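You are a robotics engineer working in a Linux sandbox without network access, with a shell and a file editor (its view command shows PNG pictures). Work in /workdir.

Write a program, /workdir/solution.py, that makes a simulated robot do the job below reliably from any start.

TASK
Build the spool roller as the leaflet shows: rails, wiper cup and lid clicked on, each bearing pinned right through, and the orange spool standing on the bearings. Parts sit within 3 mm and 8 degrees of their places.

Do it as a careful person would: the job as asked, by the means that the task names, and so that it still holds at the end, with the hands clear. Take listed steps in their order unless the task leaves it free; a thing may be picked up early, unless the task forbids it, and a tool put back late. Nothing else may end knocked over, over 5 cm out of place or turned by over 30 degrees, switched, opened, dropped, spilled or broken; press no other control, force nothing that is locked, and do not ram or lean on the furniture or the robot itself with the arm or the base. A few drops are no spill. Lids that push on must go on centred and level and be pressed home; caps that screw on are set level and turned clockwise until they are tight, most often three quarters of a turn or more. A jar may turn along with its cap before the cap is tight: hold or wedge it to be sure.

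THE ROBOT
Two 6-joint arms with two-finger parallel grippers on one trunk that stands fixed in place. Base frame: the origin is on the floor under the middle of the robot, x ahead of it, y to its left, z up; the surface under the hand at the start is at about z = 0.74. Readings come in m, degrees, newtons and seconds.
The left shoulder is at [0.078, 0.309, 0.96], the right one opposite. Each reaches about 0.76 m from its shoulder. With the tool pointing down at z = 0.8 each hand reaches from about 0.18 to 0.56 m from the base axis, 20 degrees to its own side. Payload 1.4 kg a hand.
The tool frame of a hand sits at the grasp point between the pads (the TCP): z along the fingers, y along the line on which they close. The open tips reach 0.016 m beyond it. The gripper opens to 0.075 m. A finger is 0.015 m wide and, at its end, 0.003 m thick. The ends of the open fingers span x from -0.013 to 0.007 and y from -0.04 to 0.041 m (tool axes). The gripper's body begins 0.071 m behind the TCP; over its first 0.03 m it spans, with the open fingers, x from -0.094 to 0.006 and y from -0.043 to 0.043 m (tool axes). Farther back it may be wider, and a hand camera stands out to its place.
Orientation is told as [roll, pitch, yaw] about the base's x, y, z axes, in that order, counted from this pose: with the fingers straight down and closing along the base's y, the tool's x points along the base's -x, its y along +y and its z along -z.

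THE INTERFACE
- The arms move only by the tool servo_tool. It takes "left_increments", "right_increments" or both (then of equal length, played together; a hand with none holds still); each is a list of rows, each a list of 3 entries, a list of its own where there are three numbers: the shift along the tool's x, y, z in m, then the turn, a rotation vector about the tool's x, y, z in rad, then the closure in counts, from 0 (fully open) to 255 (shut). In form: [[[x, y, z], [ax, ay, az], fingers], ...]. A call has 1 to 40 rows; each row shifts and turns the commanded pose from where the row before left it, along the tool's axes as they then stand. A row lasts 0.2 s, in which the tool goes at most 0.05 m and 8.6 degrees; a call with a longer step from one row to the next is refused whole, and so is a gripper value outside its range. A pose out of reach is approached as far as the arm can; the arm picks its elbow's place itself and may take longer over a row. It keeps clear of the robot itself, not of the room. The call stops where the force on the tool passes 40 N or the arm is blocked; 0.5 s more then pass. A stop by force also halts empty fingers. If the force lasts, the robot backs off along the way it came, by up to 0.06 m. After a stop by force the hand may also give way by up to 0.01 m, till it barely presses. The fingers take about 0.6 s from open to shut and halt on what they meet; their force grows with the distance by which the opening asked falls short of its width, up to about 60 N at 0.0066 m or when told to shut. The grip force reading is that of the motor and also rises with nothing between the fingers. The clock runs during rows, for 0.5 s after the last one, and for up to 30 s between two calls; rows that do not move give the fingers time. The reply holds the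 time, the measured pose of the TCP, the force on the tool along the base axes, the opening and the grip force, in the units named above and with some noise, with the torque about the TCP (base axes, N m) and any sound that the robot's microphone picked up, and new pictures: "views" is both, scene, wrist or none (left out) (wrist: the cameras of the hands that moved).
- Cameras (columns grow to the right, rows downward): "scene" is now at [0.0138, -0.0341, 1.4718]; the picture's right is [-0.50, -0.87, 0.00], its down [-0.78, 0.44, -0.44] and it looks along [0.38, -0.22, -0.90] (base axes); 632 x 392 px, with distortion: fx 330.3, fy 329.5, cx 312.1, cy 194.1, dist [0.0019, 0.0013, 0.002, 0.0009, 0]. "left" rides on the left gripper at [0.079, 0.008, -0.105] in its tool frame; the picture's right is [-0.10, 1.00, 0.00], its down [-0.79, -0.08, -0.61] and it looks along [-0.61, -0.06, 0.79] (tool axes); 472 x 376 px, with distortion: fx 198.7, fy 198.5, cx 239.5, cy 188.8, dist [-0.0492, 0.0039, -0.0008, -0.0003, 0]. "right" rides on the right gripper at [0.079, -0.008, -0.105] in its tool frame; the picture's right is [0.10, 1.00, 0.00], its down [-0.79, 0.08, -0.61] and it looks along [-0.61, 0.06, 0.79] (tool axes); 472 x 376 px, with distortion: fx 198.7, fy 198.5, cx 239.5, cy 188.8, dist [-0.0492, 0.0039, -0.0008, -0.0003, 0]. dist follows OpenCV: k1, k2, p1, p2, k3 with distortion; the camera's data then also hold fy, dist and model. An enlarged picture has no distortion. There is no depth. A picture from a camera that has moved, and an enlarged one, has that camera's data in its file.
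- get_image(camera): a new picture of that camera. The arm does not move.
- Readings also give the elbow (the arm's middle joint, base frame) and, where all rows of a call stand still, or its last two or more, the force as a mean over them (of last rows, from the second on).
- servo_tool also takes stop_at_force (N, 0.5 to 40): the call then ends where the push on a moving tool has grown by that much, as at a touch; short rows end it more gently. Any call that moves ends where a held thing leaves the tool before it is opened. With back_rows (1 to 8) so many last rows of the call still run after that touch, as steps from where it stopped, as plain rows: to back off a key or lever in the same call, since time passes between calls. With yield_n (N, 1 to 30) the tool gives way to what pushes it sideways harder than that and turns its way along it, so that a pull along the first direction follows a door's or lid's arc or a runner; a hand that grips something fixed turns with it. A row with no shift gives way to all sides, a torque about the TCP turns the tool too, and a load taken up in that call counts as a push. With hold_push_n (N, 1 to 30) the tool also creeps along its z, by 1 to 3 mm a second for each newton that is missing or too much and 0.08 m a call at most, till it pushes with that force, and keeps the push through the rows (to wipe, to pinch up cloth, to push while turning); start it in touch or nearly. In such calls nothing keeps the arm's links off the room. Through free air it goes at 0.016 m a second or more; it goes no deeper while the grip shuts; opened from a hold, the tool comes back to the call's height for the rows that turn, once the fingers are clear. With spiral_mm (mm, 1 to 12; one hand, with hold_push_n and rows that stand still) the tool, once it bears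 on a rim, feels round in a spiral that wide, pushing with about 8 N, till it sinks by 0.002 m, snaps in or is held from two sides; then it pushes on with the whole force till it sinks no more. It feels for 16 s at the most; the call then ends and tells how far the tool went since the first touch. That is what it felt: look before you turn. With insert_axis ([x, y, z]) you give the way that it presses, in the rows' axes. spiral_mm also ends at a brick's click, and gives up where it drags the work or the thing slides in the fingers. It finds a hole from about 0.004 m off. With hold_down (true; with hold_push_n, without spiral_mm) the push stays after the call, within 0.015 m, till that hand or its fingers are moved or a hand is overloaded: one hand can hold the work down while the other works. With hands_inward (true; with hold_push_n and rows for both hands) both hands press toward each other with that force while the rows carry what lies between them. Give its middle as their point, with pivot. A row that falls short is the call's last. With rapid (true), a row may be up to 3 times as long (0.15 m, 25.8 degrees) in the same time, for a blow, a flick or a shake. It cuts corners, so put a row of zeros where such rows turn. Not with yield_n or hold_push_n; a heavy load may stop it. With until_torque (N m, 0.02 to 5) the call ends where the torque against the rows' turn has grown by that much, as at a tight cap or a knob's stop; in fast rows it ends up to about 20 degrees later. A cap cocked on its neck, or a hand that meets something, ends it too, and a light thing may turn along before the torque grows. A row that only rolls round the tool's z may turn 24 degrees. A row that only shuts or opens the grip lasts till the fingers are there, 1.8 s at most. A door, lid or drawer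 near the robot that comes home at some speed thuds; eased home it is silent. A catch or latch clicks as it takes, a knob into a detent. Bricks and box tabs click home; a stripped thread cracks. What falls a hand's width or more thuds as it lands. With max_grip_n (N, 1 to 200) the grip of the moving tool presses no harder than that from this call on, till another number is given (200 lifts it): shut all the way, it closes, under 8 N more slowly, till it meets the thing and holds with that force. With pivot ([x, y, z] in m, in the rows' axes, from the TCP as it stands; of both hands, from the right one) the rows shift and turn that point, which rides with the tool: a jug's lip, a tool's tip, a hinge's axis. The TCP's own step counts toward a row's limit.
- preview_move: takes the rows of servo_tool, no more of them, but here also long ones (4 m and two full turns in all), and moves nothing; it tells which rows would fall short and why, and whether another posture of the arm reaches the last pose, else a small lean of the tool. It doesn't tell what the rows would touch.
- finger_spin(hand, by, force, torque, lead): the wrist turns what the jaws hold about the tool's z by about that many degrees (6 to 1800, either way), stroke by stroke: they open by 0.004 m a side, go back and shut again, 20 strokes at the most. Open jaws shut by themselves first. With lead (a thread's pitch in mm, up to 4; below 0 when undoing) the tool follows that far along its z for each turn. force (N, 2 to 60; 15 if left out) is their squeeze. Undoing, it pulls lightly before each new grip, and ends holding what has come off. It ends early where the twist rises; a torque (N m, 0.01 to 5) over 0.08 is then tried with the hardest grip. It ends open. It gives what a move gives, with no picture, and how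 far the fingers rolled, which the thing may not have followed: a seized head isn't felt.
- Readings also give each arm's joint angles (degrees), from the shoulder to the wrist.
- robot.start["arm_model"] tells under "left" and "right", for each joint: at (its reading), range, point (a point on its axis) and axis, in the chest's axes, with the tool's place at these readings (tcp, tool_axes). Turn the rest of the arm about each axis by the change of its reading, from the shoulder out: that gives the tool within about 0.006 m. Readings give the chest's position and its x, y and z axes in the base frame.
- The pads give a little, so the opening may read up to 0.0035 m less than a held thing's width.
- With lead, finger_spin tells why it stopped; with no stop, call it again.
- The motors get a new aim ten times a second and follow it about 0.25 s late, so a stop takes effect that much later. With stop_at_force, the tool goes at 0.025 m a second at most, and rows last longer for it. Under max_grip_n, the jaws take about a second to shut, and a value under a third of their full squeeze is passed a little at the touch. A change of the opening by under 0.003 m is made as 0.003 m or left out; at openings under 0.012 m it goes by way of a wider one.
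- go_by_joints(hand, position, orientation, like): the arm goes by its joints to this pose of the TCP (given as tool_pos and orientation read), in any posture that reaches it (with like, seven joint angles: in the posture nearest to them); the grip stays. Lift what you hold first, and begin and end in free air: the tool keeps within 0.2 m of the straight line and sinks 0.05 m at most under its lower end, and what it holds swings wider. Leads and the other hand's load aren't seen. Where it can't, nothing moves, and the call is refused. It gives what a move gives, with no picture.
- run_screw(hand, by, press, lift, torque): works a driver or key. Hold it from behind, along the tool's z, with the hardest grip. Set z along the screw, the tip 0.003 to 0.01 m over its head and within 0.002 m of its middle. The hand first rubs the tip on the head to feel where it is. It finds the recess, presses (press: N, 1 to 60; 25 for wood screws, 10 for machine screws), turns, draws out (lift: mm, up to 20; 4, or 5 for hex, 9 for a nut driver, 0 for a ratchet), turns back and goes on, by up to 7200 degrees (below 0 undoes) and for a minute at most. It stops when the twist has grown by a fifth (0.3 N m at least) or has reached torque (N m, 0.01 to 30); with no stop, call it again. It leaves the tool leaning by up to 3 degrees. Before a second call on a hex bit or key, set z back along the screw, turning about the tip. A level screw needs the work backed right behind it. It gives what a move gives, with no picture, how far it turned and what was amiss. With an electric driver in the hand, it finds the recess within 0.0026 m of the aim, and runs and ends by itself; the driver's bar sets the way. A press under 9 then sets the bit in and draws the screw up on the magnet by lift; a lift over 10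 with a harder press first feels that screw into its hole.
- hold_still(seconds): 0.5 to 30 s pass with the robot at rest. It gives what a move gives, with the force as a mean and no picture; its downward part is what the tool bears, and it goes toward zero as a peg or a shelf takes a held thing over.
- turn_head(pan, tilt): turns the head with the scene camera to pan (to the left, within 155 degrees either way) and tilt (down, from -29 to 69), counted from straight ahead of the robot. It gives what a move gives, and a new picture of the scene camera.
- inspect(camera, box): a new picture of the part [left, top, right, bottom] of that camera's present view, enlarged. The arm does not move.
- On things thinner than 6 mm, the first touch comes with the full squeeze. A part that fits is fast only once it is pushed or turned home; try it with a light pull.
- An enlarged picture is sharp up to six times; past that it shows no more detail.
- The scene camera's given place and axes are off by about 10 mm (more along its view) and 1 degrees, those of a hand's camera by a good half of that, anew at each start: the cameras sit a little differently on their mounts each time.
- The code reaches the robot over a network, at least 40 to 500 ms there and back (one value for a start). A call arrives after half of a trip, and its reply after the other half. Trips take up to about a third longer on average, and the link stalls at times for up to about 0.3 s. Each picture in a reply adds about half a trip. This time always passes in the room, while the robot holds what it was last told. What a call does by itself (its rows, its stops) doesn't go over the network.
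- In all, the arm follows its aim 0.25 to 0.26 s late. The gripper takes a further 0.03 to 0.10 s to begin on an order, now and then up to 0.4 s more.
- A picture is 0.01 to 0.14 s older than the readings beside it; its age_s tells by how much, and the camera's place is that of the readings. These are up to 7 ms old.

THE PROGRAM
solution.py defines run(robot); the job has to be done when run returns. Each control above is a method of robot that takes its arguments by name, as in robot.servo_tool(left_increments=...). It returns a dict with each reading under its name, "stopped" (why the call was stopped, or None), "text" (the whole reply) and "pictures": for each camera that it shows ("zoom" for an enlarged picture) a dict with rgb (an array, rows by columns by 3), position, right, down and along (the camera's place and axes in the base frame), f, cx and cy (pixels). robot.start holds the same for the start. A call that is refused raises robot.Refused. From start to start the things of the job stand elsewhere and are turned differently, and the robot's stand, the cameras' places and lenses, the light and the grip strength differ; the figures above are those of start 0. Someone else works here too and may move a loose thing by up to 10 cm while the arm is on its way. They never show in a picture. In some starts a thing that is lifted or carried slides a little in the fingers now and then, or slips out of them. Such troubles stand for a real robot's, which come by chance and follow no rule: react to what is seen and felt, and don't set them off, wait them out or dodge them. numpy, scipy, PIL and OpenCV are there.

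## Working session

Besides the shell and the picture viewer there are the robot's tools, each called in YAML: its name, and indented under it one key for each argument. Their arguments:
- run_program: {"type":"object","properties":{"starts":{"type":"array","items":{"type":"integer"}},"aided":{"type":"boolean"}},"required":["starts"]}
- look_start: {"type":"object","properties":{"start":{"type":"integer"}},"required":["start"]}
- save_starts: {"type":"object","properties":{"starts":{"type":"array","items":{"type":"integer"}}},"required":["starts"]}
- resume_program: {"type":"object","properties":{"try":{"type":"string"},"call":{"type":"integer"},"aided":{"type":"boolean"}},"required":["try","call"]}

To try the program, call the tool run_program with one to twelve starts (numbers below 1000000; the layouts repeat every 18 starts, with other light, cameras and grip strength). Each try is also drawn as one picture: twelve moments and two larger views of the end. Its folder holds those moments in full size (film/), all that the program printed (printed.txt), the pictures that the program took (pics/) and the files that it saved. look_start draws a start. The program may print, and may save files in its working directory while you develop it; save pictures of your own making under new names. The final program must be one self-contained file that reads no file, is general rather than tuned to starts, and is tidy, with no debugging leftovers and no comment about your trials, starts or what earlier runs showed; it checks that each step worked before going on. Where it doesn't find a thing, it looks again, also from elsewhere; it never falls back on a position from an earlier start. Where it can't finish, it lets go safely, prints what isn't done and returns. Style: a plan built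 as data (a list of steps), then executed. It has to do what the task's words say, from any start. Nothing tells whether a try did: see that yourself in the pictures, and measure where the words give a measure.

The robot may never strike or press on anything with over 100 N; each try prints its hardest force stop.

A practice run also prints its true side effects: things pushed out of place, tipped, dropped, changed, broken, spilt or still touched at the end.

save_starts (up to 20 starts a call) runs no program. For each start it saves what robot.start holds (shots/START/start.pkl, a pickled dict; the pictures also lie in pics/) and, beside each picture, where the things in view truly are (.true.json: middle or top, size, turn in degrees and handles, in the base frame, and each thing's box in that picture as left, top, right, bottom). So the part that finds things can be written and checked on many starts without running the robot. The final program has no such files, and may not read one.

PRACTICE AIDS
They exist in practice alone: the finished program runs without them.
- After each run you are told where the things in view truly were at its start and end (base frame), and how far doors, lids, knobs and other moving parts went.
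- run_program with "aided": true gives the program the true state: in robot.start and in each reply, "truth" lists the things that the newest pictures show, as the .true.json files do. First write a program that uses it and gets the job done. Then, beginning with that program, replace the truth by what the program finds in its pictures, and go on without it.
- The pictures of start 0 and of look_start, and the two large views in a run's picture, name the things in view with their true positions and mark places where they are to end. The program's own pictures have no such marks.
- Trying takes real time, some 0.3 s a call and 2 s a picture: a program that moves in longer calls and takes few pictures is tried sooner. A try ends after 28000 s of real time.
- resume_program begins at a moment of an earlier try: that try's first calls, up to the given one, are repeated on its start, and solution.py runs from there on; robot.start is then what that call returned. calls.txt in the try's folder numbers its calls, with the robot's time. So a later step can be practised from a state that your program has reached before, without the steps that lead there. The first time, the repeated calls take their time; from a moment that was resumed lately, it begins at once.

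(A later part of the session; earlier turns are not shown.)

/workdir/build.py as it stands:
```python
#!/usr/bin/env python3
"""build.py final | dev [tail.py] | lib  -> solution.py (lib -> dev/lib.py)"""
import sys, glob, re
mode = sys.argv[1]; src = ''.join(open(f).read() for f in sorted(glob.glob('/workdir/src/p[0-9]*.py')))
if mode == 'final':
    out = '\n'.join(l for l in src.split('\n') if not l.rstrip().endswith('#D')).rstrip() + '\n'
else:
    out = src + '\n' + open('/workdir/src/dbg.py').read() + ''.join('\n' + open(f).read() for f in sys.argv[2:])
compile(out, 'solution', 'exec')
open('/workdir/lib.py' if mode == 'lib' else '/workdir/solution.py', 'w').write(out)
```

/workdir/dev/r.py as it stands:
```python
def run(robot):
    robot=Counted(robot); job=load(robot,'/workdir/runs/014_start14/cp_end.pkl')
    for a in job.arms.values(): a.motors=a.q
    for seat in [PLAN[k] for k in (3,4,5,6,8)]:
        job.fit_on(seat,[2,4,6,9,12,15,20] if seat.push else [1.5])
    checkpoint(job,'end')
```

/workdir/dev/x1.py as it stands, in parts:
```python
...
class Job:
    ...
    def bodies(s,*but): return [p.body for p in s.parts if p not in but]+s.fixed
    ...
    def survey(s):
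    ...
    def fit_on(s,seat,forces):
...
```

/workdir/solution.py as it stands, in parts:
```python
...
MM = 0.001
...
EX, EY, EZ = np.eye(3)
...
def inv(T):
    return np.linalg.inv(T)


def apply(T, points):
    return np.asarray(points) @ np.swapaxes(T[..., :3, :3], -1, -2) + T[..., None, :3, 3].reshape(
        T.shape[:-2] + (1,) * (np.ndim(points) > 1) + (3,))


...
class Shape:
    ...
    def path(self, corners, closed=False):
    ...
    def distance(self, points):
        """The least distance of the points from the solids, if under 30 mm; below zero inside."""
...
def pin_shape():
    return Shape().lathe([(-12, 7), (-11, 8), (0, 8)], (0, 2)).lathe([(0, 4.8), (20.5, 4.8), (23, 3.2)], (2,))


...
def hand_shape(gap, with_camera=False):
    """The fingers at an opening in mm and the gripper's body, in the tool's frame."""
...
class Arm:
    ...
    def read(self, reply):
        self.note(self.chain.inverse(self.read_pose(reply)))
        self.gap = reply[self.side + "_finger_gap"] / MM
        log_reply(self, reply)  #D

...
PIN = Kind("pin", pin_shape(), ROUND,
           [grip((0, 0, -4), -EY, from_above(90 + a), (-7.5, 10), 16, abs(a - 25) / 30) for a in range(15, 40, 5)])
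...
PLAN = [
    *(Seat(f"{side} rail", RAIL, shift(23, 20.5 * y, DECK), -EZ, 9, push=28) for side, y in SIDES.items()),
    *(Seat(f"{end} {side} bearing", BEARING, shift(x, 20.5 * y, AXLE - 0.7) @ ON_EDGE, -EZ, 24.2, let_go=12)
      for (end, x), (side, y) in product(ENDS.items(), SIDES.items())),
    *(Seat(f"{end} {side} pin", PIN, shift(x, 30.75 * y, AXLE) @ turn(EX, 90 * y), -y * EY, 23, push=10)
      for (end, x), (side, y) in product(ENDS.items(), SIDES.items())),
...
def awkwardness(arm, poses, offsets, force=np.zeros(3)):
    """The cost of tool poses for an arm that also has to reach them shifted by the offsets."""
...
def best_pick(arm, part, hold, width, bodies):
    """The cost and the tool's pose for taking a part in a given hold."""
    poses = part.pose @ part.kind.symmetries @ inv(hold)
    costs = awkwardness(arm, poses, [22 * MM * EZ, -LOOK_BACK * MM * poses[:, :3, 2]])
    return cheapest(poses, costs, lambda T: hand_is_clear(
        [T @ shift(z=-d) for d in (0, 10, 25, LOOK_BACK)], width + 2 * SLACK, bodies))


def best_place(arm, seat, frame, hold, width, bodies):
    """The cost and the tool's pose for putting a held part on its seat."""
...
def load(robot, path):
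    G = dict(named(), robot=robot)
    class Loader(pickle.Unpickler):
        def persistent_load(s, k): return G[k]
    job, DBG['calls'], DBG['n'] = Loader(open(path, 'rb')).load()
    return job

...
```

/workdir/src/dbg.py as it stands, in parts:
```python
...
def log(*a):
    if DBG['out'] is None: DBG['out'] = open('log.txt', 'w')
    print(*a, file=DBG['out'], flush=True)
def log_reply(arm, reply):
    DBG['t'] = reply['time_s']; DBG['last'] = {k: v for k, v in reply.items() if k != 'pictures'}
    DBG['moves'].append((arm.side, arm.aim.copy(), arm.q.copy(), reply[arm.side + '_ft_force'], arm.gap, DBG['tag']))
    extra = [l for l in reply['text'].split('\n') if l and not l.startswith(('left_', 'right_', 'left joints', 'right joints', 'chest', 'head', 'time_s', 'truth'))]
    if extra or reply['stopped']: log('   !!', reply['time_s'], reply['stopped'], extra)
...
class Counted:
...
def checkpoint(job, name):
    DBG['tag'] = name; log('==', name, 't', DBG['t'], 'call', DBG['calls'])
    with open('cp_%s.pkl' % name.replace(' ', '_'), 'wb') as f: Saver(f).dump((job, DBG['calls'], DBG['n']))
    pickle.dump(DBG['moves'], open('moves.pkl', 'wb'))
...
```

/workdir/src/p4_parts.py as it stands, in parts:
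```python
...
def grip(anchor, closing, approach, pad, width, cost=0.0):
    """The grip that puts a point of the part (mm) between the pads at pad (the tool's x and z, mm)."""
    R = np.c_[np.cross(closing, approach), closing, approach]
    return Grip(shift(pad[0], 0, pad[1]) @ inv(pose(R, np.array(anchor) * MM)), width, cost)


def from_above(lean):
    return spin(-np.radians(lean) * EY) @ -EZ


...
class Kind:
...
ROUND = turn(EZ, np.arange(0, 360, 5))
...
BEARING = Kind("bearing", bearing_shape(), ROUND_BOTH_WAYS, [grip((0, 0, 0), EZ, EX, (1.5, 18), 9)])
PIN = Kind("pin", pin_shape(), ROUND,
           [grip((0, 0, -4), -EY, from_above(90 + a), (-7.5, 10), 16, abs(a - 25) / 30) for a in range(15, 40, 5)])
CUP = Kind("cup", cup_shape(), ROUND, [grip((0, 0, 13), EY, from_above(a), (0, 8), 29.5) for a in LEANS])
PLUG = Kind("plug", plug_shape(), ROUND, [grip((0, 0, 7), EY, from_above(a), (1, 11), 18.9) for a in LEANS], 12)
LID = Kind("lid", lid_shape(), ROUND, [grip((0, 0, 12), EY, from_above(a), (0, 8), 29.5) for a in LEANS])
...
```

View /workdir/runs/014_start14/film.png

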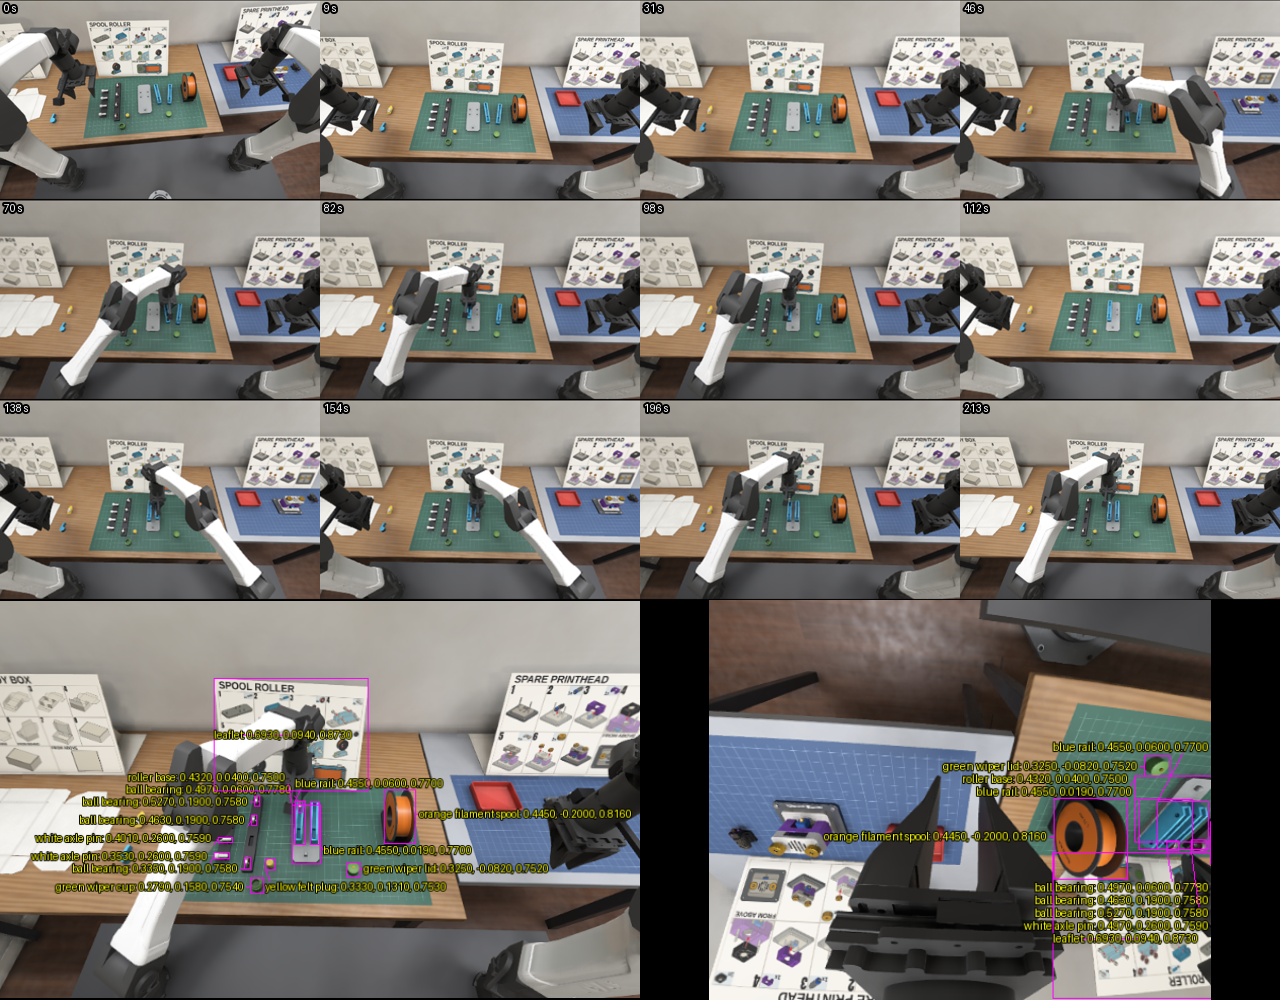

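```bash
cd /workdir; rm -f t[0-9]*.py
python3 build.py dev dev/x1.py dev/r.py; cp solution.py /tmp/sol.py; cat > /tmp/t.py <<'E'
import sys,os; sys.path.insert(0,'/tmp'); os.chdir('/tmp')
src=open('/tmp/sol.py').read(); G={'__name__':'<run_path>'}; exec(compile(src,'sol','exec'),G); globals().update({k:v for k,v in G.items() if k!='__name__'})
job=load(None,'/workdir/runs/016_start14/cp_far_left_pin.pkl')
a=job.arms['left']; print(np.degrees(a.chain.low),np.degrees(a.chain.high),a.chain.lengths,a.chain.tip,a.chain.origin)
part=[p for p in job.parts if p.kind is PIN][1]
print(part.pose)
for g in PIN.grips:
    print(g.hold[:3,2], g.hold[:3,3]*1000, best_pick(a,part,g.hold,g.width,job.bodies(part))[0], best_place(a,PLAN[6],job.base.pose,g.hold,g.width,job.bodies(part))[0])
    poses = part.pose @ part.kind.symmetries @ inv(g.hold)
    c=awkwardness(a, poses, [22 * MM * EZ]); k=c.argmin(); print('  ',c[k],poses[k][:3,2],poses[k][:3,0])
    skin=hand_shape(30,True).skin
    print('  pick',[round(s.distance(apply(inv(T)@poses[k],skin))*1000,1) for s,T in job.bodies(part)])
    seat=PLAN[6]; poses = job.base.pose @ seat.pose @ seat.kind.symmetries @ inv(g.hold)
    c=awkwardness(a, poses, [22 * MM * EZ]); k=c.argmin(); print('  ',c[k],poses[k][:3,2],poses[k][:3,0])
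    skin=hand_shape(22,True).skin
    print('  place',[round(s.distance(apply(inv(T)@poses[k],skin))*1000,1) for s,T in job.bodies(part)])
E
python3 /tmp/t.py
```

```text
[-173.  -88.    2.  -88.  -88. -118.] [148. 118. 175.  88.  88. 118.] [0.02 0.26 0.25 0.07] [0.04 0.   0.17] [0.06 0.3  0.96]
[[ 1.    0.    0.    0.4 ]
 [ 0.    0.   -1.    0.27]
 [ 0.    1.    0.    0.76]
 [ 0.    0.    0.    1.  ]]
[0.97 0.   0.26] [-3.64  0.   11.04] 0.7752995399222506 inf
   0.7752995399222506 [-0.   -0.26 -0.97] [ 0.   -0.97  0.26]
  pick [30.0, np.float64(21.1), 30.0, 30.0, np.float64(21.1), 30.0, 30.0, 30.0, 30.0, 30.0, 30.0, 30.0, 30.0, 30.0, 30.0, np.float64(8.7)]
   1.5317870432765472 [-0.08 -0.26 -0.96] [ 0.02 -0.97  0.26]
  place [30.0, 30.0, np.float64(-3.9), 30.0, 30.0, 30.0, 30.0, 30.0, 30.0, np.float64(-2.5), 30.0, 30.0, 30.0, np.float64(17.8), 30.0, 30.0]
[0.94 0.   0.34] [-3.74  0.   11.37] 0.9896552689749538 inf
   0.9896552689749538 [-0.   -0.34 -0.94] [ 0.   -0.94  0.34]
  pick [30.0, np.float64(21.1), 30.0, 30.0, np.float64(21.1), 30.0, 30.0, 30.0, 30.0, 30.0, 30.0, 30.0, 30.0, 30.0, 30.0, np.float64(8.9)]
   1.6702793282081936 [-0.   -0.34 -0.94] [ 0.   -0.94  0.34]
  place [30.0, 30.0, np.float64(-3.9), 30.0, 30.0, 30.0, 30.0, 30.0, 30.0, np.float64(-2.5), 30.0, 30.0, 30.0, np.float64(17.9), 30.0, 30.0]
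[0.91 0.   0.42] [-3.87  0.   11.69] 1.2717203497807148 inf
   1.2712007110009114 [-0.   -0.42 -0.91] [ 0.   -0.91  0.42]
  pick [30.0, np.float64(21.2), 30.0, 30.0, np.float64(21.2), 30.0, 30.0, 30.0, 30.0, 30.0, 30.0, 30.0, 30.0, 30.0, 30.0, np.float64(9.1)]
   1.9037075042001868 [-0.   -0.42 -0.91] [ 0.   -0.91  0.42]
  place [30.0, 30.0, np.float64(-3.8), 30.0, 30.0, 30.0, 30.0, 30.0, 30.0, np.float64(-2.4), 30.0, 30.0, 30.0, np.float64(18.4), 30.0, 30.0]
[0.87 0.   0.5 ] [-4.04  0.   12.  ] 1.6197848177923202 inf
   1.6184736724664246 [-0.   -0.5  -0.87] [ 0.   -0.87  0.5 ]
  pick [30.0, np.float64(21.2), 30.0, 30.0, np.float64(21.2), 30.0, 30.0, 30.0, 30.0, 30.0, 30.0, 30.0, 30.0, 30.0, 30.0, np.float64(9.3)]
   2.227052672271535 [-0.   -0.5  -0.87] [ 0.   -0.87  0.5 ]
  place [30.0, 30.0, np.float64(-3.5), 30.0, 30.0, 30.0, 30.0, 30.0, 30.0, np.float64(-2.4), 30.0, 30.0, 30.0, np.float64(18.7), 30.0, 30.0]
[0.82 0.   0.57] [-4.22  0.   12.29] 2.032495823451514 inf
   2.0302432679222786 [-0.   -0.57 -0.82] [ 0.   -0.82  0.57]
  pick [30.0, np.float64(21.2), 30.0, 30.0, np.float64(21.2), 30.0, 30.0, 30.0, 30.0, 30.0, 30.0, 30.0, 30.0, 30.0, 30.0, np.float64(9.6)]
   2.635398332375687 [-0.   -0.57 -0.82] [ 0.   -0.82  0.57]
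  place [30.0, 30.0, np.float64(-3.2), 30.0, 30.0, 30.0, 30.0, 30.0, 30.0, np.float64(-2.5), 30.0, 30.0, 30.0, np.float64(19.1), 30.0, 30.0]
```

```bash
cd /workdir; python3 - <<'E'
import re
s=open('src/p4_parts.py').read()
old=s[s.index('PIN = Kind'):s.index('CUP = Kind')]
new='''PIN = Kind("pin", pin_shape(), ROUND,
           [grip((1.5, 0, -1.8 - 10 * np.tan(np.radians(41 - a))), EY, from_above(90 + a), (-7.3, 15.5), 16,
                 ((a - 35) / 12) ** 2) for a in range(20, 45, 5)])
'''
open('src/p4_parts.py','w').write(s.replace(old,new))
s=open('src/dbg.py').read()
s=s.replace("'time_s', 'truth'))]","'time_s', 'truth', 'stops so far'))]")
open('src/dbg.py','w').write(s)
E
cat > dev/r.py <<'E'
def run(robot):
    robot=Counted(robot); job=Job(robot); job.survey()
    for seat in [PLAN[k] for k in (0,4,8,2,6,10,11,12)]:
        try: job.fit_on(seat,[2,4,6,9,12,15,20] if seat.push else [1.5])
        except Exception as e:
            import traceback; log(traceback.format_exc())
    checkpoint(job,'end')
E
python3 build.py dev dev/x1.py dev/r.py; cp solution.py /tmp/sol.py; python3 /tmp/t.py | grep -v "pick\|^  " 
```

```text
[-173.  -88.    2.  -88.  -88. -118.] [148. 118. 175.  88.  88. 118.] [0.02 0.26 0.25 0.07] [0.04 0.   0.17] [0.06 0.3  0.96]
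[[ 1.    0.    0.    0.4 ]
 [ 0.    0.   -1.    0.27]
 [ 0.    1.    0.    0.76]
 [ 0.    0.    0.    1.  ]]
[-0.94  0.    0.34] [-13.11   0.    16.02] 1.1492817048522552 0.8387619539823459
[-0.91  0.    0.42] [-12.16   0.    16.11] 1.52182056436884 1.1500183617107045
[-0.87  0.    0.5 ] [-11.29   0.    16.07] 1.9950025998584082 1.530780116280604
[-0.82  0.    0.57] [-10.5    0.    15.91] 2.5805918968241848 1.9811188803057251
[-0.77  0.    0.64] [-9.78  0.   15.62] 3.324058051613979 2.501021482692007
```

run_program:
  starts: [14]
  aided: true

```text
start 14: the program ran to its end; ended at 404 s after 321 calls; force stops 2, the hardest at 43 N; side effects: none; picture: runs/017_start14/film.png
truly, at the start (base frame, m): ball bearing middle [0.335, 0.19, 0.758], turned 0.0 degrees; white axle pin middle [0.353, 0.26, 0.759], turned 0.0 degrees; ball bearing middle [0.399, 0.19, 0.758], turned 0.0 degrees; white axle pin middle [0.401, 0.26, 0.759], turned 180.0 degrees; ball bearing middle [0.463, 0.19, 0.758], turned 0.0 degrees; white axle pin middle [0.449, 0.26, 0.759], turned 180.0 degrees; ball bearing middle [0.527, 0.19, 0.758], turned 0.0 degrees; white axle pin middle [0.497, 0.26, 0.759], turned 0.0 degrees; yellow felt plug middle [0.333, 0.131, 0.753], turned 61.0 degrees; orange filament spool middle [0.445, -0.2, 0.816], turned -85.0 degrees; blue rail middle [0.45, -0.033, 0.758], turned -84.0 degrees; blue rail middle [0.444, -0.102, 0.758], turned -99.0 degrees; green wiper cup middle [0.279, 0.158, 0.754], turned 68.0 degrees; green wiper lid middle [0.325, -0.082, 0.752], turned -90.0 degrees; blue whistle middle [0.357, 0.513, 0.748], turned -10.0 degrees; roller base middle [0.432, 0.04, 0.75], turned -90.0 degrees
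truly, at the end (base frame, m): ball bearing middle [0.335, 0.189, 0.758], turned -180.0 degrees; white axle pin middle [0.353, 0.26, 0.759], turned 0.0 degrees; ball bearing middle [0.399, 0.19, 0.758], turned 0.0 degrees; white axle pin middle [0.401, 0.26, 0.759], turned 180.0 degrees; ball bearing middle [0.463, 0.19, 0.758], turned 0.0 degrees; white axle pin middle [0.449, 0.26, 0.759], turned 180.0 degrees; ball bearing middle [0.527, 0.19, 0.758], turned 0.0 degrees; white axle pin middle [0.497, 0.26, 0.759], turned 0.0 degrees; yellow felt plug middle [0.29, 0.083, 0.753], turned 55.0 degrees; orange filament spool middle [0.445, -0.2, 0.816], turned -85.0 degrees; blue rail middle [0.45, -0.033, 0.758], turned -84.0 degrees; blue rail middle [0.444, -0.102, 0.758], turned -99.0 degrees; green wiper cup middle [0.279, 0.158, 0.754], turned 68.0 degrees; green wiper lid middle [0.326, -0.081, 0.752], turned -92.0 degrees; roller base middle [0.431, 0.04, 0.75], turned -90.0 degrees; leaflet middle [0.693, 0.094, 0.873], turned -95.0 degrees
```

```bash
cd /workdir; grep -v "bold\|  mat \|learn" runs/017_start14/log.txt | cut -c1-200 | sed -n 1,130p
```

```text
   way rise (0, 0) spare 181.6 20
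   way rise (0, 0) spare 178.6 6
   way rise (0, 0) spare 10.0 29
  view 1 left  t 15.8 call 7
   fit match 0.88 n 304 surprise 7.0 [-3.68  4.12 -9.9   0.    0.26  0.46]
fingers True [ 4.2  -4.16  9.93 -0.   -0.26 -0.46]
  view 2 left  t 15.8 call 8
   fit match 0.37 n 258 surprise 0.0 [ 0.12 -0.36 -0.    0.    0.    0.16]
   way rise (0, 0) spare 10.0 9
  view 3 left  t 19.2 call 10
   fit match 0.44 n 234 surprise 0.0 [ 0.18 -0.25  0.    0.   -0.    0.03]
   way rise (0, 0) spare 10.0 14
  view 4 left  t 23.4 call 12
   fit match 0.19 n 327 surprise 0.7 [ 0.92  1.14 -0.01  0.    0.   -0.65]
   way rise (0, 0) spare 10.0 34
   way rise (0, 0) spare 2.4 35
  view 5 right  t 39.2 call 15
   fit match 0.91 n 312 surprise 0.4 [-1.91  0.02 -1.2  -0.08  0.01 -0.1 ]
fingers True [ 1.92  0.16  1.2   0.08 -0.01  0.1 ]
  view 6 right  t 39.2 call 16
   fit match 0.34 n 228 surprise 0.1 [ 0.11  1.    0.01 -0.    0.   -0.08]
   way rise (0, 0) spare 6.1 10
  view 7 right  t 42.7 call 18
   fit match 0.45 n 221 surprise 0.1 [ 0.44  1.02  0.   -0.    0.    0.08]
   way rise (0, 0) spare 10.0 14
  view 8 right  t 46.9 call 20
   fit match 0.20 n 331 surprise 0.3 [ 0.02  0.69  0.01 -0.   -0.    0.52]
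   way rise (70, 70) spare 10.0 53
== left rail t 59.9 call 22
plan left 0.30274358098530224 tilts 4.999999999999919 4.999999999999992 cpu 0.5950820446014404
   way rise (0, 0) spare 10.0 1
   way rise (0, 0) spare 9.1 38
  view 9 left left rail t 70.8 call 26
   fit match 0.16 n 352 surprise 5.0 [ 0.77  6.65  0.   -0.02  0.01 -0.04]
part at [450.77 -26.35 740.  ] [([0.45, -0.033, 0.758], -84.0, 0), ([0.444, -0.102, 0.758], -99.0, 0)]
   settle [-0.98 -0.64  3.23]
   settle [-2.42  1.02  0.31]
   settle [ 2.31 -0.91  2.16]
   settle [ 2.35 -0.78  2.49]
   settle [ 2.02 -0.94  2.74]
gap 0.0 moved [ 0.1   2.63  0.11 -0.69 -0.21  0.06]
gap 0.0
   way rise (20, 20) spare 2.1 12
   settle [-0.31 -0.72 -1.  ]
  view 10 left left rail t 84.1 call 38
   fit match 0.59 n 371 surprise 8.1 [-1.49  0.59  1.05  0.67 -0.49  0.02]
   fit match 0.24 n 291 surprise 3.1 [-0.05  1.92 -0.53  0.02 -0.   -0.07]
  off [ 1.43 -2.2  14.73] [-0.82 -0.42 -0.16]
   settle [1.91 1.21 0.48]
   settle [ 0.36  1.6  -1.04]
   settle [ 0.04  1.51 -0.86]
   settle [-0.27  1.18 -0.75]
  view 11 left left rail t 88.6 call 44
   fit match 0.30 n 360 surprise 17.8 [-2.48 -0.67 -1.75 -0.18  4.69 -0.89]
   fit match 0.24 n 285 surprise 0.4 [ 0.09 -0.71  0.    0.    0.   -0.03]
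  off [-0.2   0.99 13.14] [0.41 4.59 1.36]
   settle [-1.34 -2.09 -0.16]
   settle [-1.71 -1.8  -0.75]
   settle [-1.25 -0.68 -0.65]
   settle [ 0.18 -0.38  0.48]
in 7 off [-0.24  0.96  8.42] rot [0.22 0.23 0.4 ] F [-2.7, 0.5, 2.0] gap 0.0
in 3 off [0.12 0.82 2.44] rot [0.13 0.03 0.29] F [-2.6, 0.4, 1.0] gap 0.0
F 2 off [-2.97  4.57 -5.67] rot [1.03 0.71 0.31] F [-3.0, 1.6, 2.3] gap 0.0
F 4 off [-5.14  5.45 -7.01] rot [1.13 1.   0.4 ] F [0.8, -0.4, 1.6] gap 0.0
F 6 off [ -8.73   8.16 -11.61] rot [1.74 1.68 0.37] F [1.1, 0.4, 0.4] gap 0.0
F 9 off [-14.23  14.97 -20.63] rot [3.46 2.72 0.34] F [-1.0, -0.1, 1.1] gap 0.0
F 12 off [-15.51  15.67 -22.79] rot [3.67 3.11 0.31] F [-3.2, 1.9, 3.1] gap 0.0
F 15 off [-15.35  16.75 -23.06] rot [3.96 3.   0.38] F [-1.4, 0.3, 6.5] gap 0.0
F 20 off [-15.56  17.81 -23.58] rot [4.65 2.68 0.29] F [-4.4, 1.7, 11.9] gap 0.0
eased off [-14.71  16.49 -22.69] rot [4.35 2.59 0.33] F [-4.9, 2.1, 2.2] gap 0.0
  view 12 left left rail t 105.6 call 61
   fit match 0.18 n 292 surprise 0.1 [ 0.1  -0.12  0.19 -0.   -0.02 -0.05]
   fit match 0.35 n 273 surprise 11.2 [ 0.35 -0.47  2.07  5.91  1.24 -0.22]
truth [([0.45, -0.033, 0.758], -84.0, 0), ([0.444, -0.102, 0.758], -99.0, 0)] [([0.431, 0.04, 0.75], -90.0, 0)]
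== near left bearing t 105.6 call 61
plan left 0.06845809189980703 tilts 0.0 0.0 cpu 0.19958043098449707
   way rise (0, 0) spare 10.0 1
   way rise (0, 0) spare 9.1 9
  view 13 left near left bearing t 110.7 call 65
   fit match 0.52 n 176 surprise 1.2 [-2.21 -2.38 -0.01 -0.04 -0.   -0.13]
part at [396.79 187.62 757.99] [([0.335, 0.19, 0.758], 0.0, 90), ([0.399, 0.19, 0.758], 0.0, 90), ([0.463, 0.19, 0.758], 0.0, 90), ([0.527, 0.19, 0.758], 0.0, 90)]
   settle [1.31 2.29 2.66]
   settle [0.11 0.16 0.27]
   settle [-0.53  0.13 -0.62]
gap 0.0 moved [ 0.79 -0.82  1.32 -0.2   0.2   0.1 ]
gap 0.0
   way rise (20, 20) spare 1.5 19
   settle [ 1.24 -2.79 -0.2 ]
   settle [-0.46 -1.45 -2.  ]
  view 14 left near left bearing t 123.7 call 75
   fit match 0.01 n 272 surprise 0.0 [ 0.04 -0.01 -0.03  0.    0.02 -0.01]
   fit match 0.31 n 559 surprise 1.7 [ 0.54 -0.   -0.13 -0.24  0.    0.07]
  off [-1.76 -1.   29.33] [ 0.12  0.25 -0.12]
   settle [-0.1   0.98  2.14]
   settle [-0.82  1.36  0.13]
   settle [-0.14  1.03 -0.18]
   settle [2.76 0.9  0.06]
  view 15 left near left bearing t 128.2 call 81
   fit match 0.03 n 277 surprise 0.1 [ 0.26  0.04  0.27 -0.01  0.11  0.01]
   fit match 0.29 n 601 surprise 1.5 [ 0.91 -0.3  -0.3   0.16  0.    0.11]
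  off [-1.54  1.49 25.08] [ 0.27  0.3  -0.19]
   settle [-1.68  1.62 -1.61]
   settle [-2.14  1.42 -1.62]
   settle [-0.2  -0.16  1.27]
in 22 off [ 1.5  -0.96 24.18] rot [ 0.02 -0.33 -0.07] F [3.1, -1.7, 1.0] gap 0.0
in 18 off [ 0.64 -0.5  19.19] rot [ 0.02 -0.33 -0.1 ] F [0.5, 0.1, 0.9] gap 0.0
in 14 off [ 0.34 -0.5  14.98] rot [ 0.02 -0.23 -0.12] F [-0.4, 0.7, 0.4] gap 0.0
F 1 off [-0.17  0.07  9.37] rot [ 0.22 -0.03 -0.11] F [1.0, -0.9, 1.3] gap 0.0
eased off [-0.23 -0.12  9.46] rot [ 0.22  0.07 -0.04] F [-0.6, 0.5, 0.1] gap 0.0
  view 16 left near left bearing t 137.2 call 91
   fit match 0.29 n 657 surprise 1.7 [-1.07 -0.12 -0.58 -0.07  0.01  0.19]
   fit match 0.16 n 203 surprise 0.1 [ 0.26  0.1   0.16 -0.63  0.    0.13]
truth [([0.335, 0.19, 0.758], 0.0, 90), ([0.399, 0.19, 0.758], 0.0, 90), ([0.463, 0.19, 0.758], 0.0, 90), ([0.527, 0.19, 0.758], 0.0, 90)] [([0.431, 0.04, 0.75], -90.0, 0)]
== near left pin t 137.2 call 91
plan left 3.470547418061047 tilts 25.000000000000004 25.46354583240636 cpu 0.6322591304779053
   way rise (0, 0) spare 10.0 1
   way rise (0, 0) spare 5.6 24
  view 17 left near left pin t 146.1 call 95
   fit match 0.28 n 87 surprise 3.4 [ 3.53 -4.15  0.06  0.01 -0.   -0.91]
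part at [500.58 261.35 759.06] [([0.353, 0.26, 0.759], 0.0, 90), ([0.401, 0.26, 0.759], 180.0, 90), ([0.449, 0.26, 0.759], 180.0, 90), ([0.497, 0.26, 0.759], 0.0, 90)]
   settle [2.58 0.6  2.28]
   settle [ 0.84 -1.22 -0.53]
   settle [-1.    3.83  1.3 ]
   settle [-1.38  0.29 -0.73]
   settle [-0.08  0.4  -0.43]
gap 0.0 moved [-0.46  0.81  0.22  0.04  0.    0.08]
gap 0.0
   way rise (20, 20) spare 0.5 25
   settle [-2.28  0.54 -2.72]
   settle [ 0.31 -0.56 -1.16]
```

View /workdir/runs/017_start14/film.png

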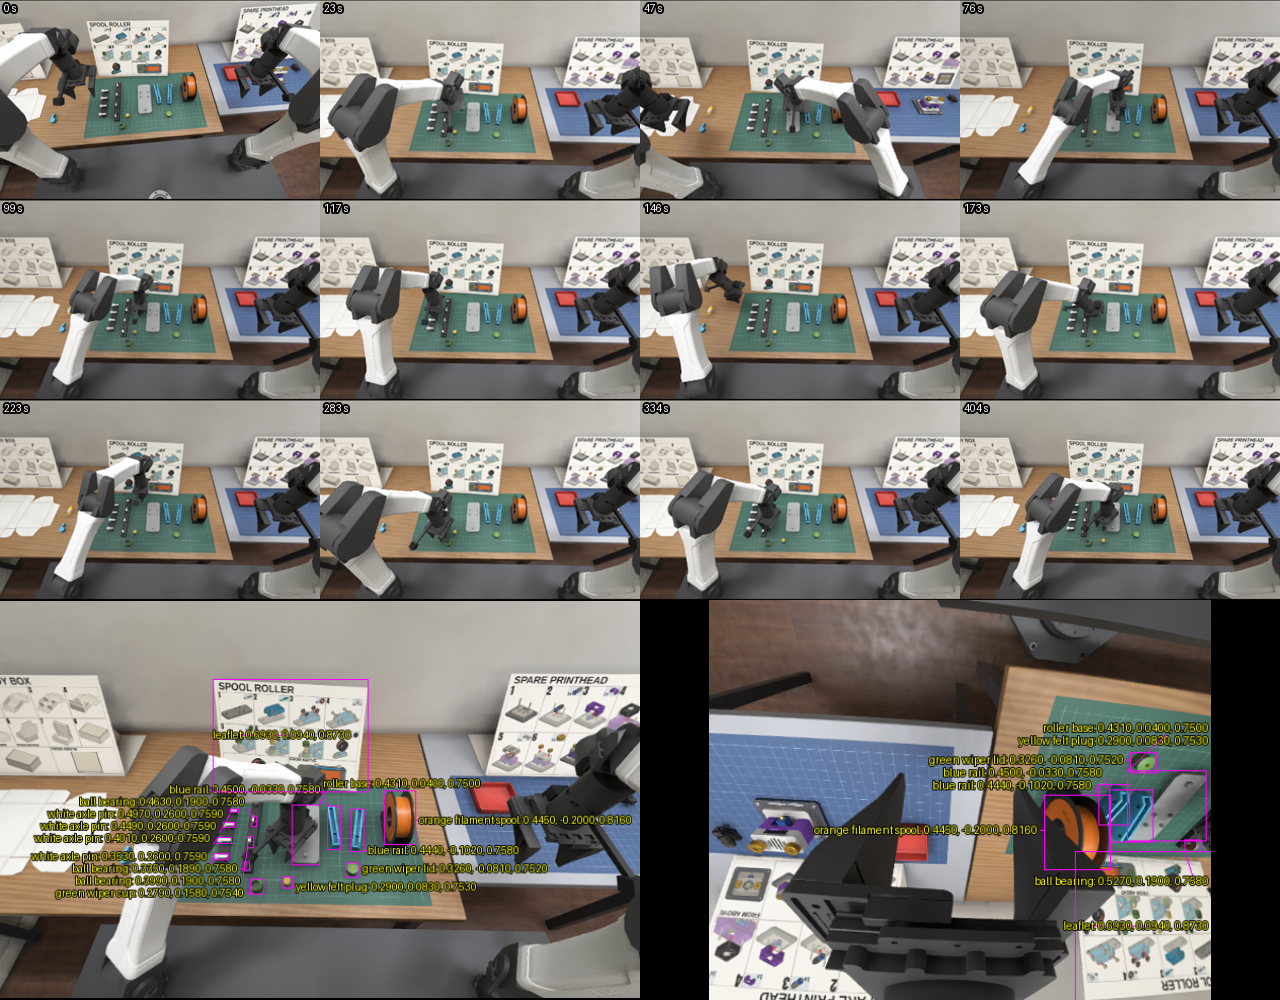

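```bash
cd /workdir; sed -i 's/^BOLD0=.*/BOLD0=np.array([0,0.04])/' dev/x1.py; python3 build.py dev dev/x1.py dev/r.py; rm -rf runs/017_start14/v
```

```text
(no output)
```

run_program:
  starts: [14]
  aided: true

```text
start 14: the program ran to its end; ended at 427 s after 321 calls; force stops 0; side effects: none; picture: runs/018_start14/film.png
truly, at the start (base frame, m): ball bearing middle [0.335, 0.19, 0.758], turned 0.0 degrees; white axle pin middle [0.353, 0.26, 0.759], turned 0.0 degrees; ball bearing middle [0.399, 0.19, 0.758], turned 0.0 degrees; white axle pin middle [0.401, 0.26, 0.759], turned 180.0 degrees; ball bearing middle [0.463, 0.19, 0.758], turned 0.0 degrees; white axle pin middle [0.449, 0.26, 0.759], turned 180.0 degrees; ball bearing middle [0.527, 0.19, 0.758], turned 0.0 degrees; white axle pin middle [0.497, 0.26, 0.759], turned 0.0 degrees; yellow felt plug middle [0.333, 0.131, 0.753], turned 61.0 degrees; orange filament spool middle [0.445, -0.2, 0.816], turned -85.0 degrees; blue rail middle [0.45, -0.033, 0.758], turned -84.0 degrees; blue rail middle [0.444, -0.102, 0.758], turned -99.0 degrees; green wiper cup middle [0.279, 0.158, 0.754], turned 68.0 degrees; green wiper lid middle [0.325, -0.082, 0.752], turned -90.0 degrees; blue whistle middle [0.357, 0.513, 0.748], turned -10.0 degrees; roller base middle [0.432, 0.04, 0.75], turned -90.0 degrees
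truly, at the end (base frame, m): ball bearing middle [0.494, 0.077, 0.755], turned 6.0 degrees; white axle pin middle [0.353, 0.26, 0.759], turned 0.0 degrees; ball bearing middle [0.409, 0.002, 0.779], turned -158.0 degrees; white axle pin middle [0.401, 0.26, 0.759], turned 180.0 degrees; ball bearing middle [0.463, 0.19, 0.758], turned 0.0 degrees; white axle pin middle [0.496, -0.078, 0.747], turned -60.0 degrees; ball bearing middle [0.527, 0.19, 0.758], turned 0.0 degrees; white axle pin middle [0.443, -0.079, 0.747], turned 37.0 degrees; yellow felt plug middle [0.36, 0.041, 0.765], turned 49.0 degrees; orange filament spool middle [0.445, -0.2, 0.816], turned -85.0 degrees; blue rail middle [0.449, 0.019, 0.771], turned -68.0 degrees; blue rail middle [0.444, -0.102, 0.758], turned -99.0 degrees; green wiper cup middle [0.36, 0.041, 0.754], turned 60.0 degrees; green wiper lid middle [0.36, 0.041, 0.774], turned -79.0 degrees; roller base middle [0.436, -0.009, 0.75], turned -68.0 degrees; blue whistle middle [0.357, 0.513, 0.748], turned -10.0 degrees
```

```bash
cd /workdir; grep -v "bold\|  mat \|learn\|settle\|way rise" runs/018_start14/log.txt | cut -c1-230 | awk '/== near left pin/,/== far left bearing/'; grep -v "bold\|  mat \|learn\|settle\|way rise" runs/018_start14/log.txt | cut -c1-200 | awk '/== wiper cup/,/== end/' | grep -v "^in\|^F\|eased"
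```

```text
== near left pin t 139.0 call 93
plan left 3.288263343794567 tilts 25.000000000000004 25.46354583240636 cpu 0.6146368980407715
  view 17 left near left pin t 147.8 call 97
   fit match 0.88 n 86 surprise 0.2 [ 0.28  1.4  -0.   -0.02  0.   -0.09]
part at [497.28 266.9  759.  ] [([0.353, 0.26, 0.759], 0.0, 90), ([0.401, 0.26, 0.759], 180.0, 90), ([0.449, 0.26, 0.759], 180.0, 90), ([0.497, 0.26, 0.759], 0.0, 90)]
gap 14.7 moved [-0.21 -0.39 -0.44  0.16 -0.   -0.09]
gap 14.7
  view 18 left near left pin t 163.4 call 110
   fit match 0.59 n 88 surprise 0.3 [ 0.6  -0.07  0.34 -0.   -0.02 -0.  ]
   fit match 0.81 n 537 surprise 2.7 [ 0.3  -0.12  1.15 -0.14  0.06  0.08]
  off [-0.79 30.38 -2.35] [ 0.37  0.1  -0.17]
  view 19 left near left pin t 166.4 call 114
   fit match 0.56 n 88 surprise 0.1 [-0.27 -0.05  0.13  0.   -0.15  0.  ]
   fit match 0.80 n 589 surprise 0.7 [ 0.43  0.56  0.1  -0.12 -0.01  0.07]
  off [-1.82 25.17  0.65] [ 0.14  0.48 -0.2 ]
in 21 off [ 1.63 23.02 -0.19] rot [-0.38 -0.02  0.42] F [-2.9, 1.8, -0.9] gap 14.7
in 17 off [ 1.45 22.03  0.35] rot [-0.1  -0.13  0.77] F [-2.3, 2.2, 1.5] gap 14.7
in 13 off [ 1.3  21.7  -0.21] rot [ 0.58 -0.24  1.22] F [-2.2, 3.4, -0.4] gap 14.7
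in 9 off [ 0.68 21.14 -0.57] rot [1.07 0.02 1.61] F [-2.6, 4.5, 0.3] gap 14.7
   !! 174.4 None ['heard: pop']
in 5 off [ 0.9  19.81 -0.97] rot [ 1.85 -0.08  1.97] F [-3.2, 5.5, 1.2] gap 14.7
in 1 off [ 0.89 19.64 -1.35] rot [2.14 0.01 2.33] F [-3.8, 6.1, 2.4] gap 14.7
F 2 off [ 0.   14.78 -2.13] rot [2.24 0.27 1.81] F [-2.3, 6.2, 2.8] gap 14.7
F 4 off [-2.74 -5.91  0.73] rot [-1.72  0.3  -0.52] F [-0.5, 2.9, 1.1] gap 14.7
F 6 off [-2.66 -8.38  1.22] rot [-2.11  0.41 -0.88] F [-7.2, 6.9, 2.5] gap 14.7
F 9 off [ -3.07 -31.79   8.66] rot [-6.34 -0.38 -3.23] F [-3.0, 2.0, 2.6] gap 14.7
F 12 off [  9.22 -59.51  26.03] rot [-11.99  -3.49  -5.6 ] F [3.9, -2.0, -2.3] gap 14.7
F 15 off [  9.62 -77.29  34.74] rot [-16.    -4.65  -7.72] F [4.1, -2.2, 0.2] gap 14.7
F 20 off [   4.77 -103.04   49.82] rot [-21.33  -5.76 -11.36] F [5.1, -3.3, -2.1] gap 14.7
eased off [   4.1  -105.45   49.59] rot [-21.59  -5.87 -11.55] F [-6.3, 3.6, 0.9] gap 14.7
  view 20 left near left pin t 186.6 call 135
   fit match 0.12 n 797 surprise 1.7 [ 1.17 -0.31 -0.2  -0.06  0.08  0.22]
   fit match 0.05 n 21 surprise 0.0 [ 0.12 -0.   -0.06 -0.01  0.   -0.02]
truth [([0.353, 0.26, 0.759], 0.0, 90), ([0.401, 0.26, 0.759], 180.0, 90), ([0.449, 0.26, 0.759], 180.0, 90), ([0.462, -0.073, 0.747], 94.0, 81)] [([0.435, -0.004, 0.75], -65.0, 0)]
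== far left bearing t 186.6 call 135
== wiper cup t 281.1 call 213
plan left 0.004846944508818792 tilts 0.0 0.0 cpu 0.4552156925201416
  view 29 left wiper cup t 290.2 call 217
   fit match 0.76 n 306 surprise 0.2 [-0.09  0.82  0.03 -0.03 -0.07  0.  ]
part at [278.93 158.81 740.03] [([0.279, 0.158, 0.754], 68.0, 0)]
gap 29.0 moved [ 0.93 -0.1   0.3   0.1   0.    0.18]
gap 29.0
  view 30 left wiper cup t 306.1 call 227
   fit match 0.77 n 528 surprise 1.4 [-0.03  0.02 -1.6   0.17 -0.62  0.  ]
   fit match 0.22 n 766 surprise 0.4 [-0.12 -0.19 -0.4  -0.02  0.02  0.14]
  off [ 1.22 -1.24 18.58] [-0.73 -0.55 -0.4 ]
  view 31 left wiper cup t 310.9 call 233
   fit match 0.76 n 528 surprise 0.0 [ 0.   -0.02 -0.01  0.06 -0.01  0.  ]
   fit match 0.23 n 611 surprise 2.9 [-0.65  1.16  0.95  0.08 -0.05 -0.02]
  off [-1.18 -0.21  8.65] [-0.23  0.15  0.04]
  view 32 left wiper cup t 328.3 call 251
   fit match 0.25 n 643 surprise 1.9 [ 0.01  0.13  1.08  0.01 -0.03 -0.06]
   fit match 0.50 n 515 surprise 18.5 [-2.61  1.33 -5.08 -3.55 -0.29  0.01]
truth [([0.36, 0.041, 0.754], 60.0, 0)] [([0.436, -0.009, 0.75], -68.0, 0)]
== felt plug t 328.3 call 251
plan left 0.008718757355233597 tilts 0.0 0.0 cpu 0.4198181629180908
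  view 33 left felt plug t 336.2 call 255
   fit match 0.78 n 72 surprise 0.0 [ 0.63 -0.01  0.   -0.01 -0.01  0.  ]
part at [333.63 130.99 753.  ] [([0.333, 0.131, 0.753], 61.0, 0)]
gap 14.1 moved [ 1.13 -0.19  1.    0.09  0.1   0.26]
gap 13.899999999999999
  view 34 left felt plug t 350.7 call 265
   fit match 0.48 n 57 surprise 0.6 [-0.44 -0.02 -0.83  0.   -1.   -0.  ]
   fit match 0.20 n 1178 surprise 2.3 [ 0.24  1.44 -0.28 -0.01  0.01  0.33]
  off [-0.04 -2.62 25.59] [-0.56 -0.54 -0.3 ]
  view 35 left felt plug t 355.6 call 271
   fit match 0.63 n 57 surprise 0.4 [ 0.16 -0.11 -0.57  0.02 -0.91 -0.  ]
   fit match 0.22 n 1170 surprise 0.6 [ 0.06  0.23  0.5   0.02 -0.03 -0.16]
  off [-1.48  1.15 17.65] [-0.7  -0.89  0.2 ]
  view 36 left felt plug t 366.0 call 282
   fit match 0.23 n 1050 surprise 0.4 [-0.66  0.19 -0.04  0.03 -0.01  0.02]
   fit match 0.66 n 89 surprise 9.8 [-2.4   2.71 -3.    0.08 -0.4   0.  ]
truth [([0.36, 0.041, 0.765], 52.0, 0)] [([0.436, -0.009, 0.75], -68.0, 0)]
== wiper lid t 366.0 call 282
plan right 0.05678506776626498 tilts 0.0 0.0 cpu 0.5217125415802002
  view 37 right wiper lid t 388.5 call 287
   fit match 0.84 n 147 surprise 0.1 [-0.48 -0.3   0.02  0.05 -0.04 -0.  ]
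part at [324.53 -82.28 740.02] [([0.325, -0.082, 0.752], -90.0, 0)]
gap 28.799999999999997 moved [ 0.25  0.61 -0.21 -0.    0.   -0.2 ]
gap 28.799999999999997
  view 38 right wiper lid t 406.0 call 299
   fit match 0.66 n 211 surprise 0.7 [ 0.42 -0.03  1.07 -0.01 -0.92  0.  ]
   fit match 0.25 n 710 surprise 8.1 [-3.13  1.23 -0.35  0.01 -0.02  0.1 ]
  off [ 2.89  0.52 23.33] [ 0.88 -0.83 -0.19]
  view 39 right wiper lid t 408.5 call 302
   fit match 0.66 n 211 surprise 0.0 [-0.06  0.    0.07  0.01 -0.04  0.  ]
   fit match 0.28 n 609 surprise 0.3 [-0.41 -0.13 -0.31  0.   -0.03  0.04]
  off [ 1.12  0.08 18.63] [-0.    0.1   0.15]
   !! 424.6 None ['heard: snap']
  view 40 right wiper lid t 427.0 call 321
   fit match 0.22 n 567 surprise 0.2 [ 0.31  0.12 -0.17  0.    0.   -0.07]
   fit match 0.74 n 255 surprise 19.1 [-0.14 -0.28 -6.48 -0.67  0.92 -0.26]
truth [([0.36, 0.041, 0.774], -79.0, 0)] [([0.436, -0.009, 0.75], -68.0, 0)]
== end t 427.0 call 321
```

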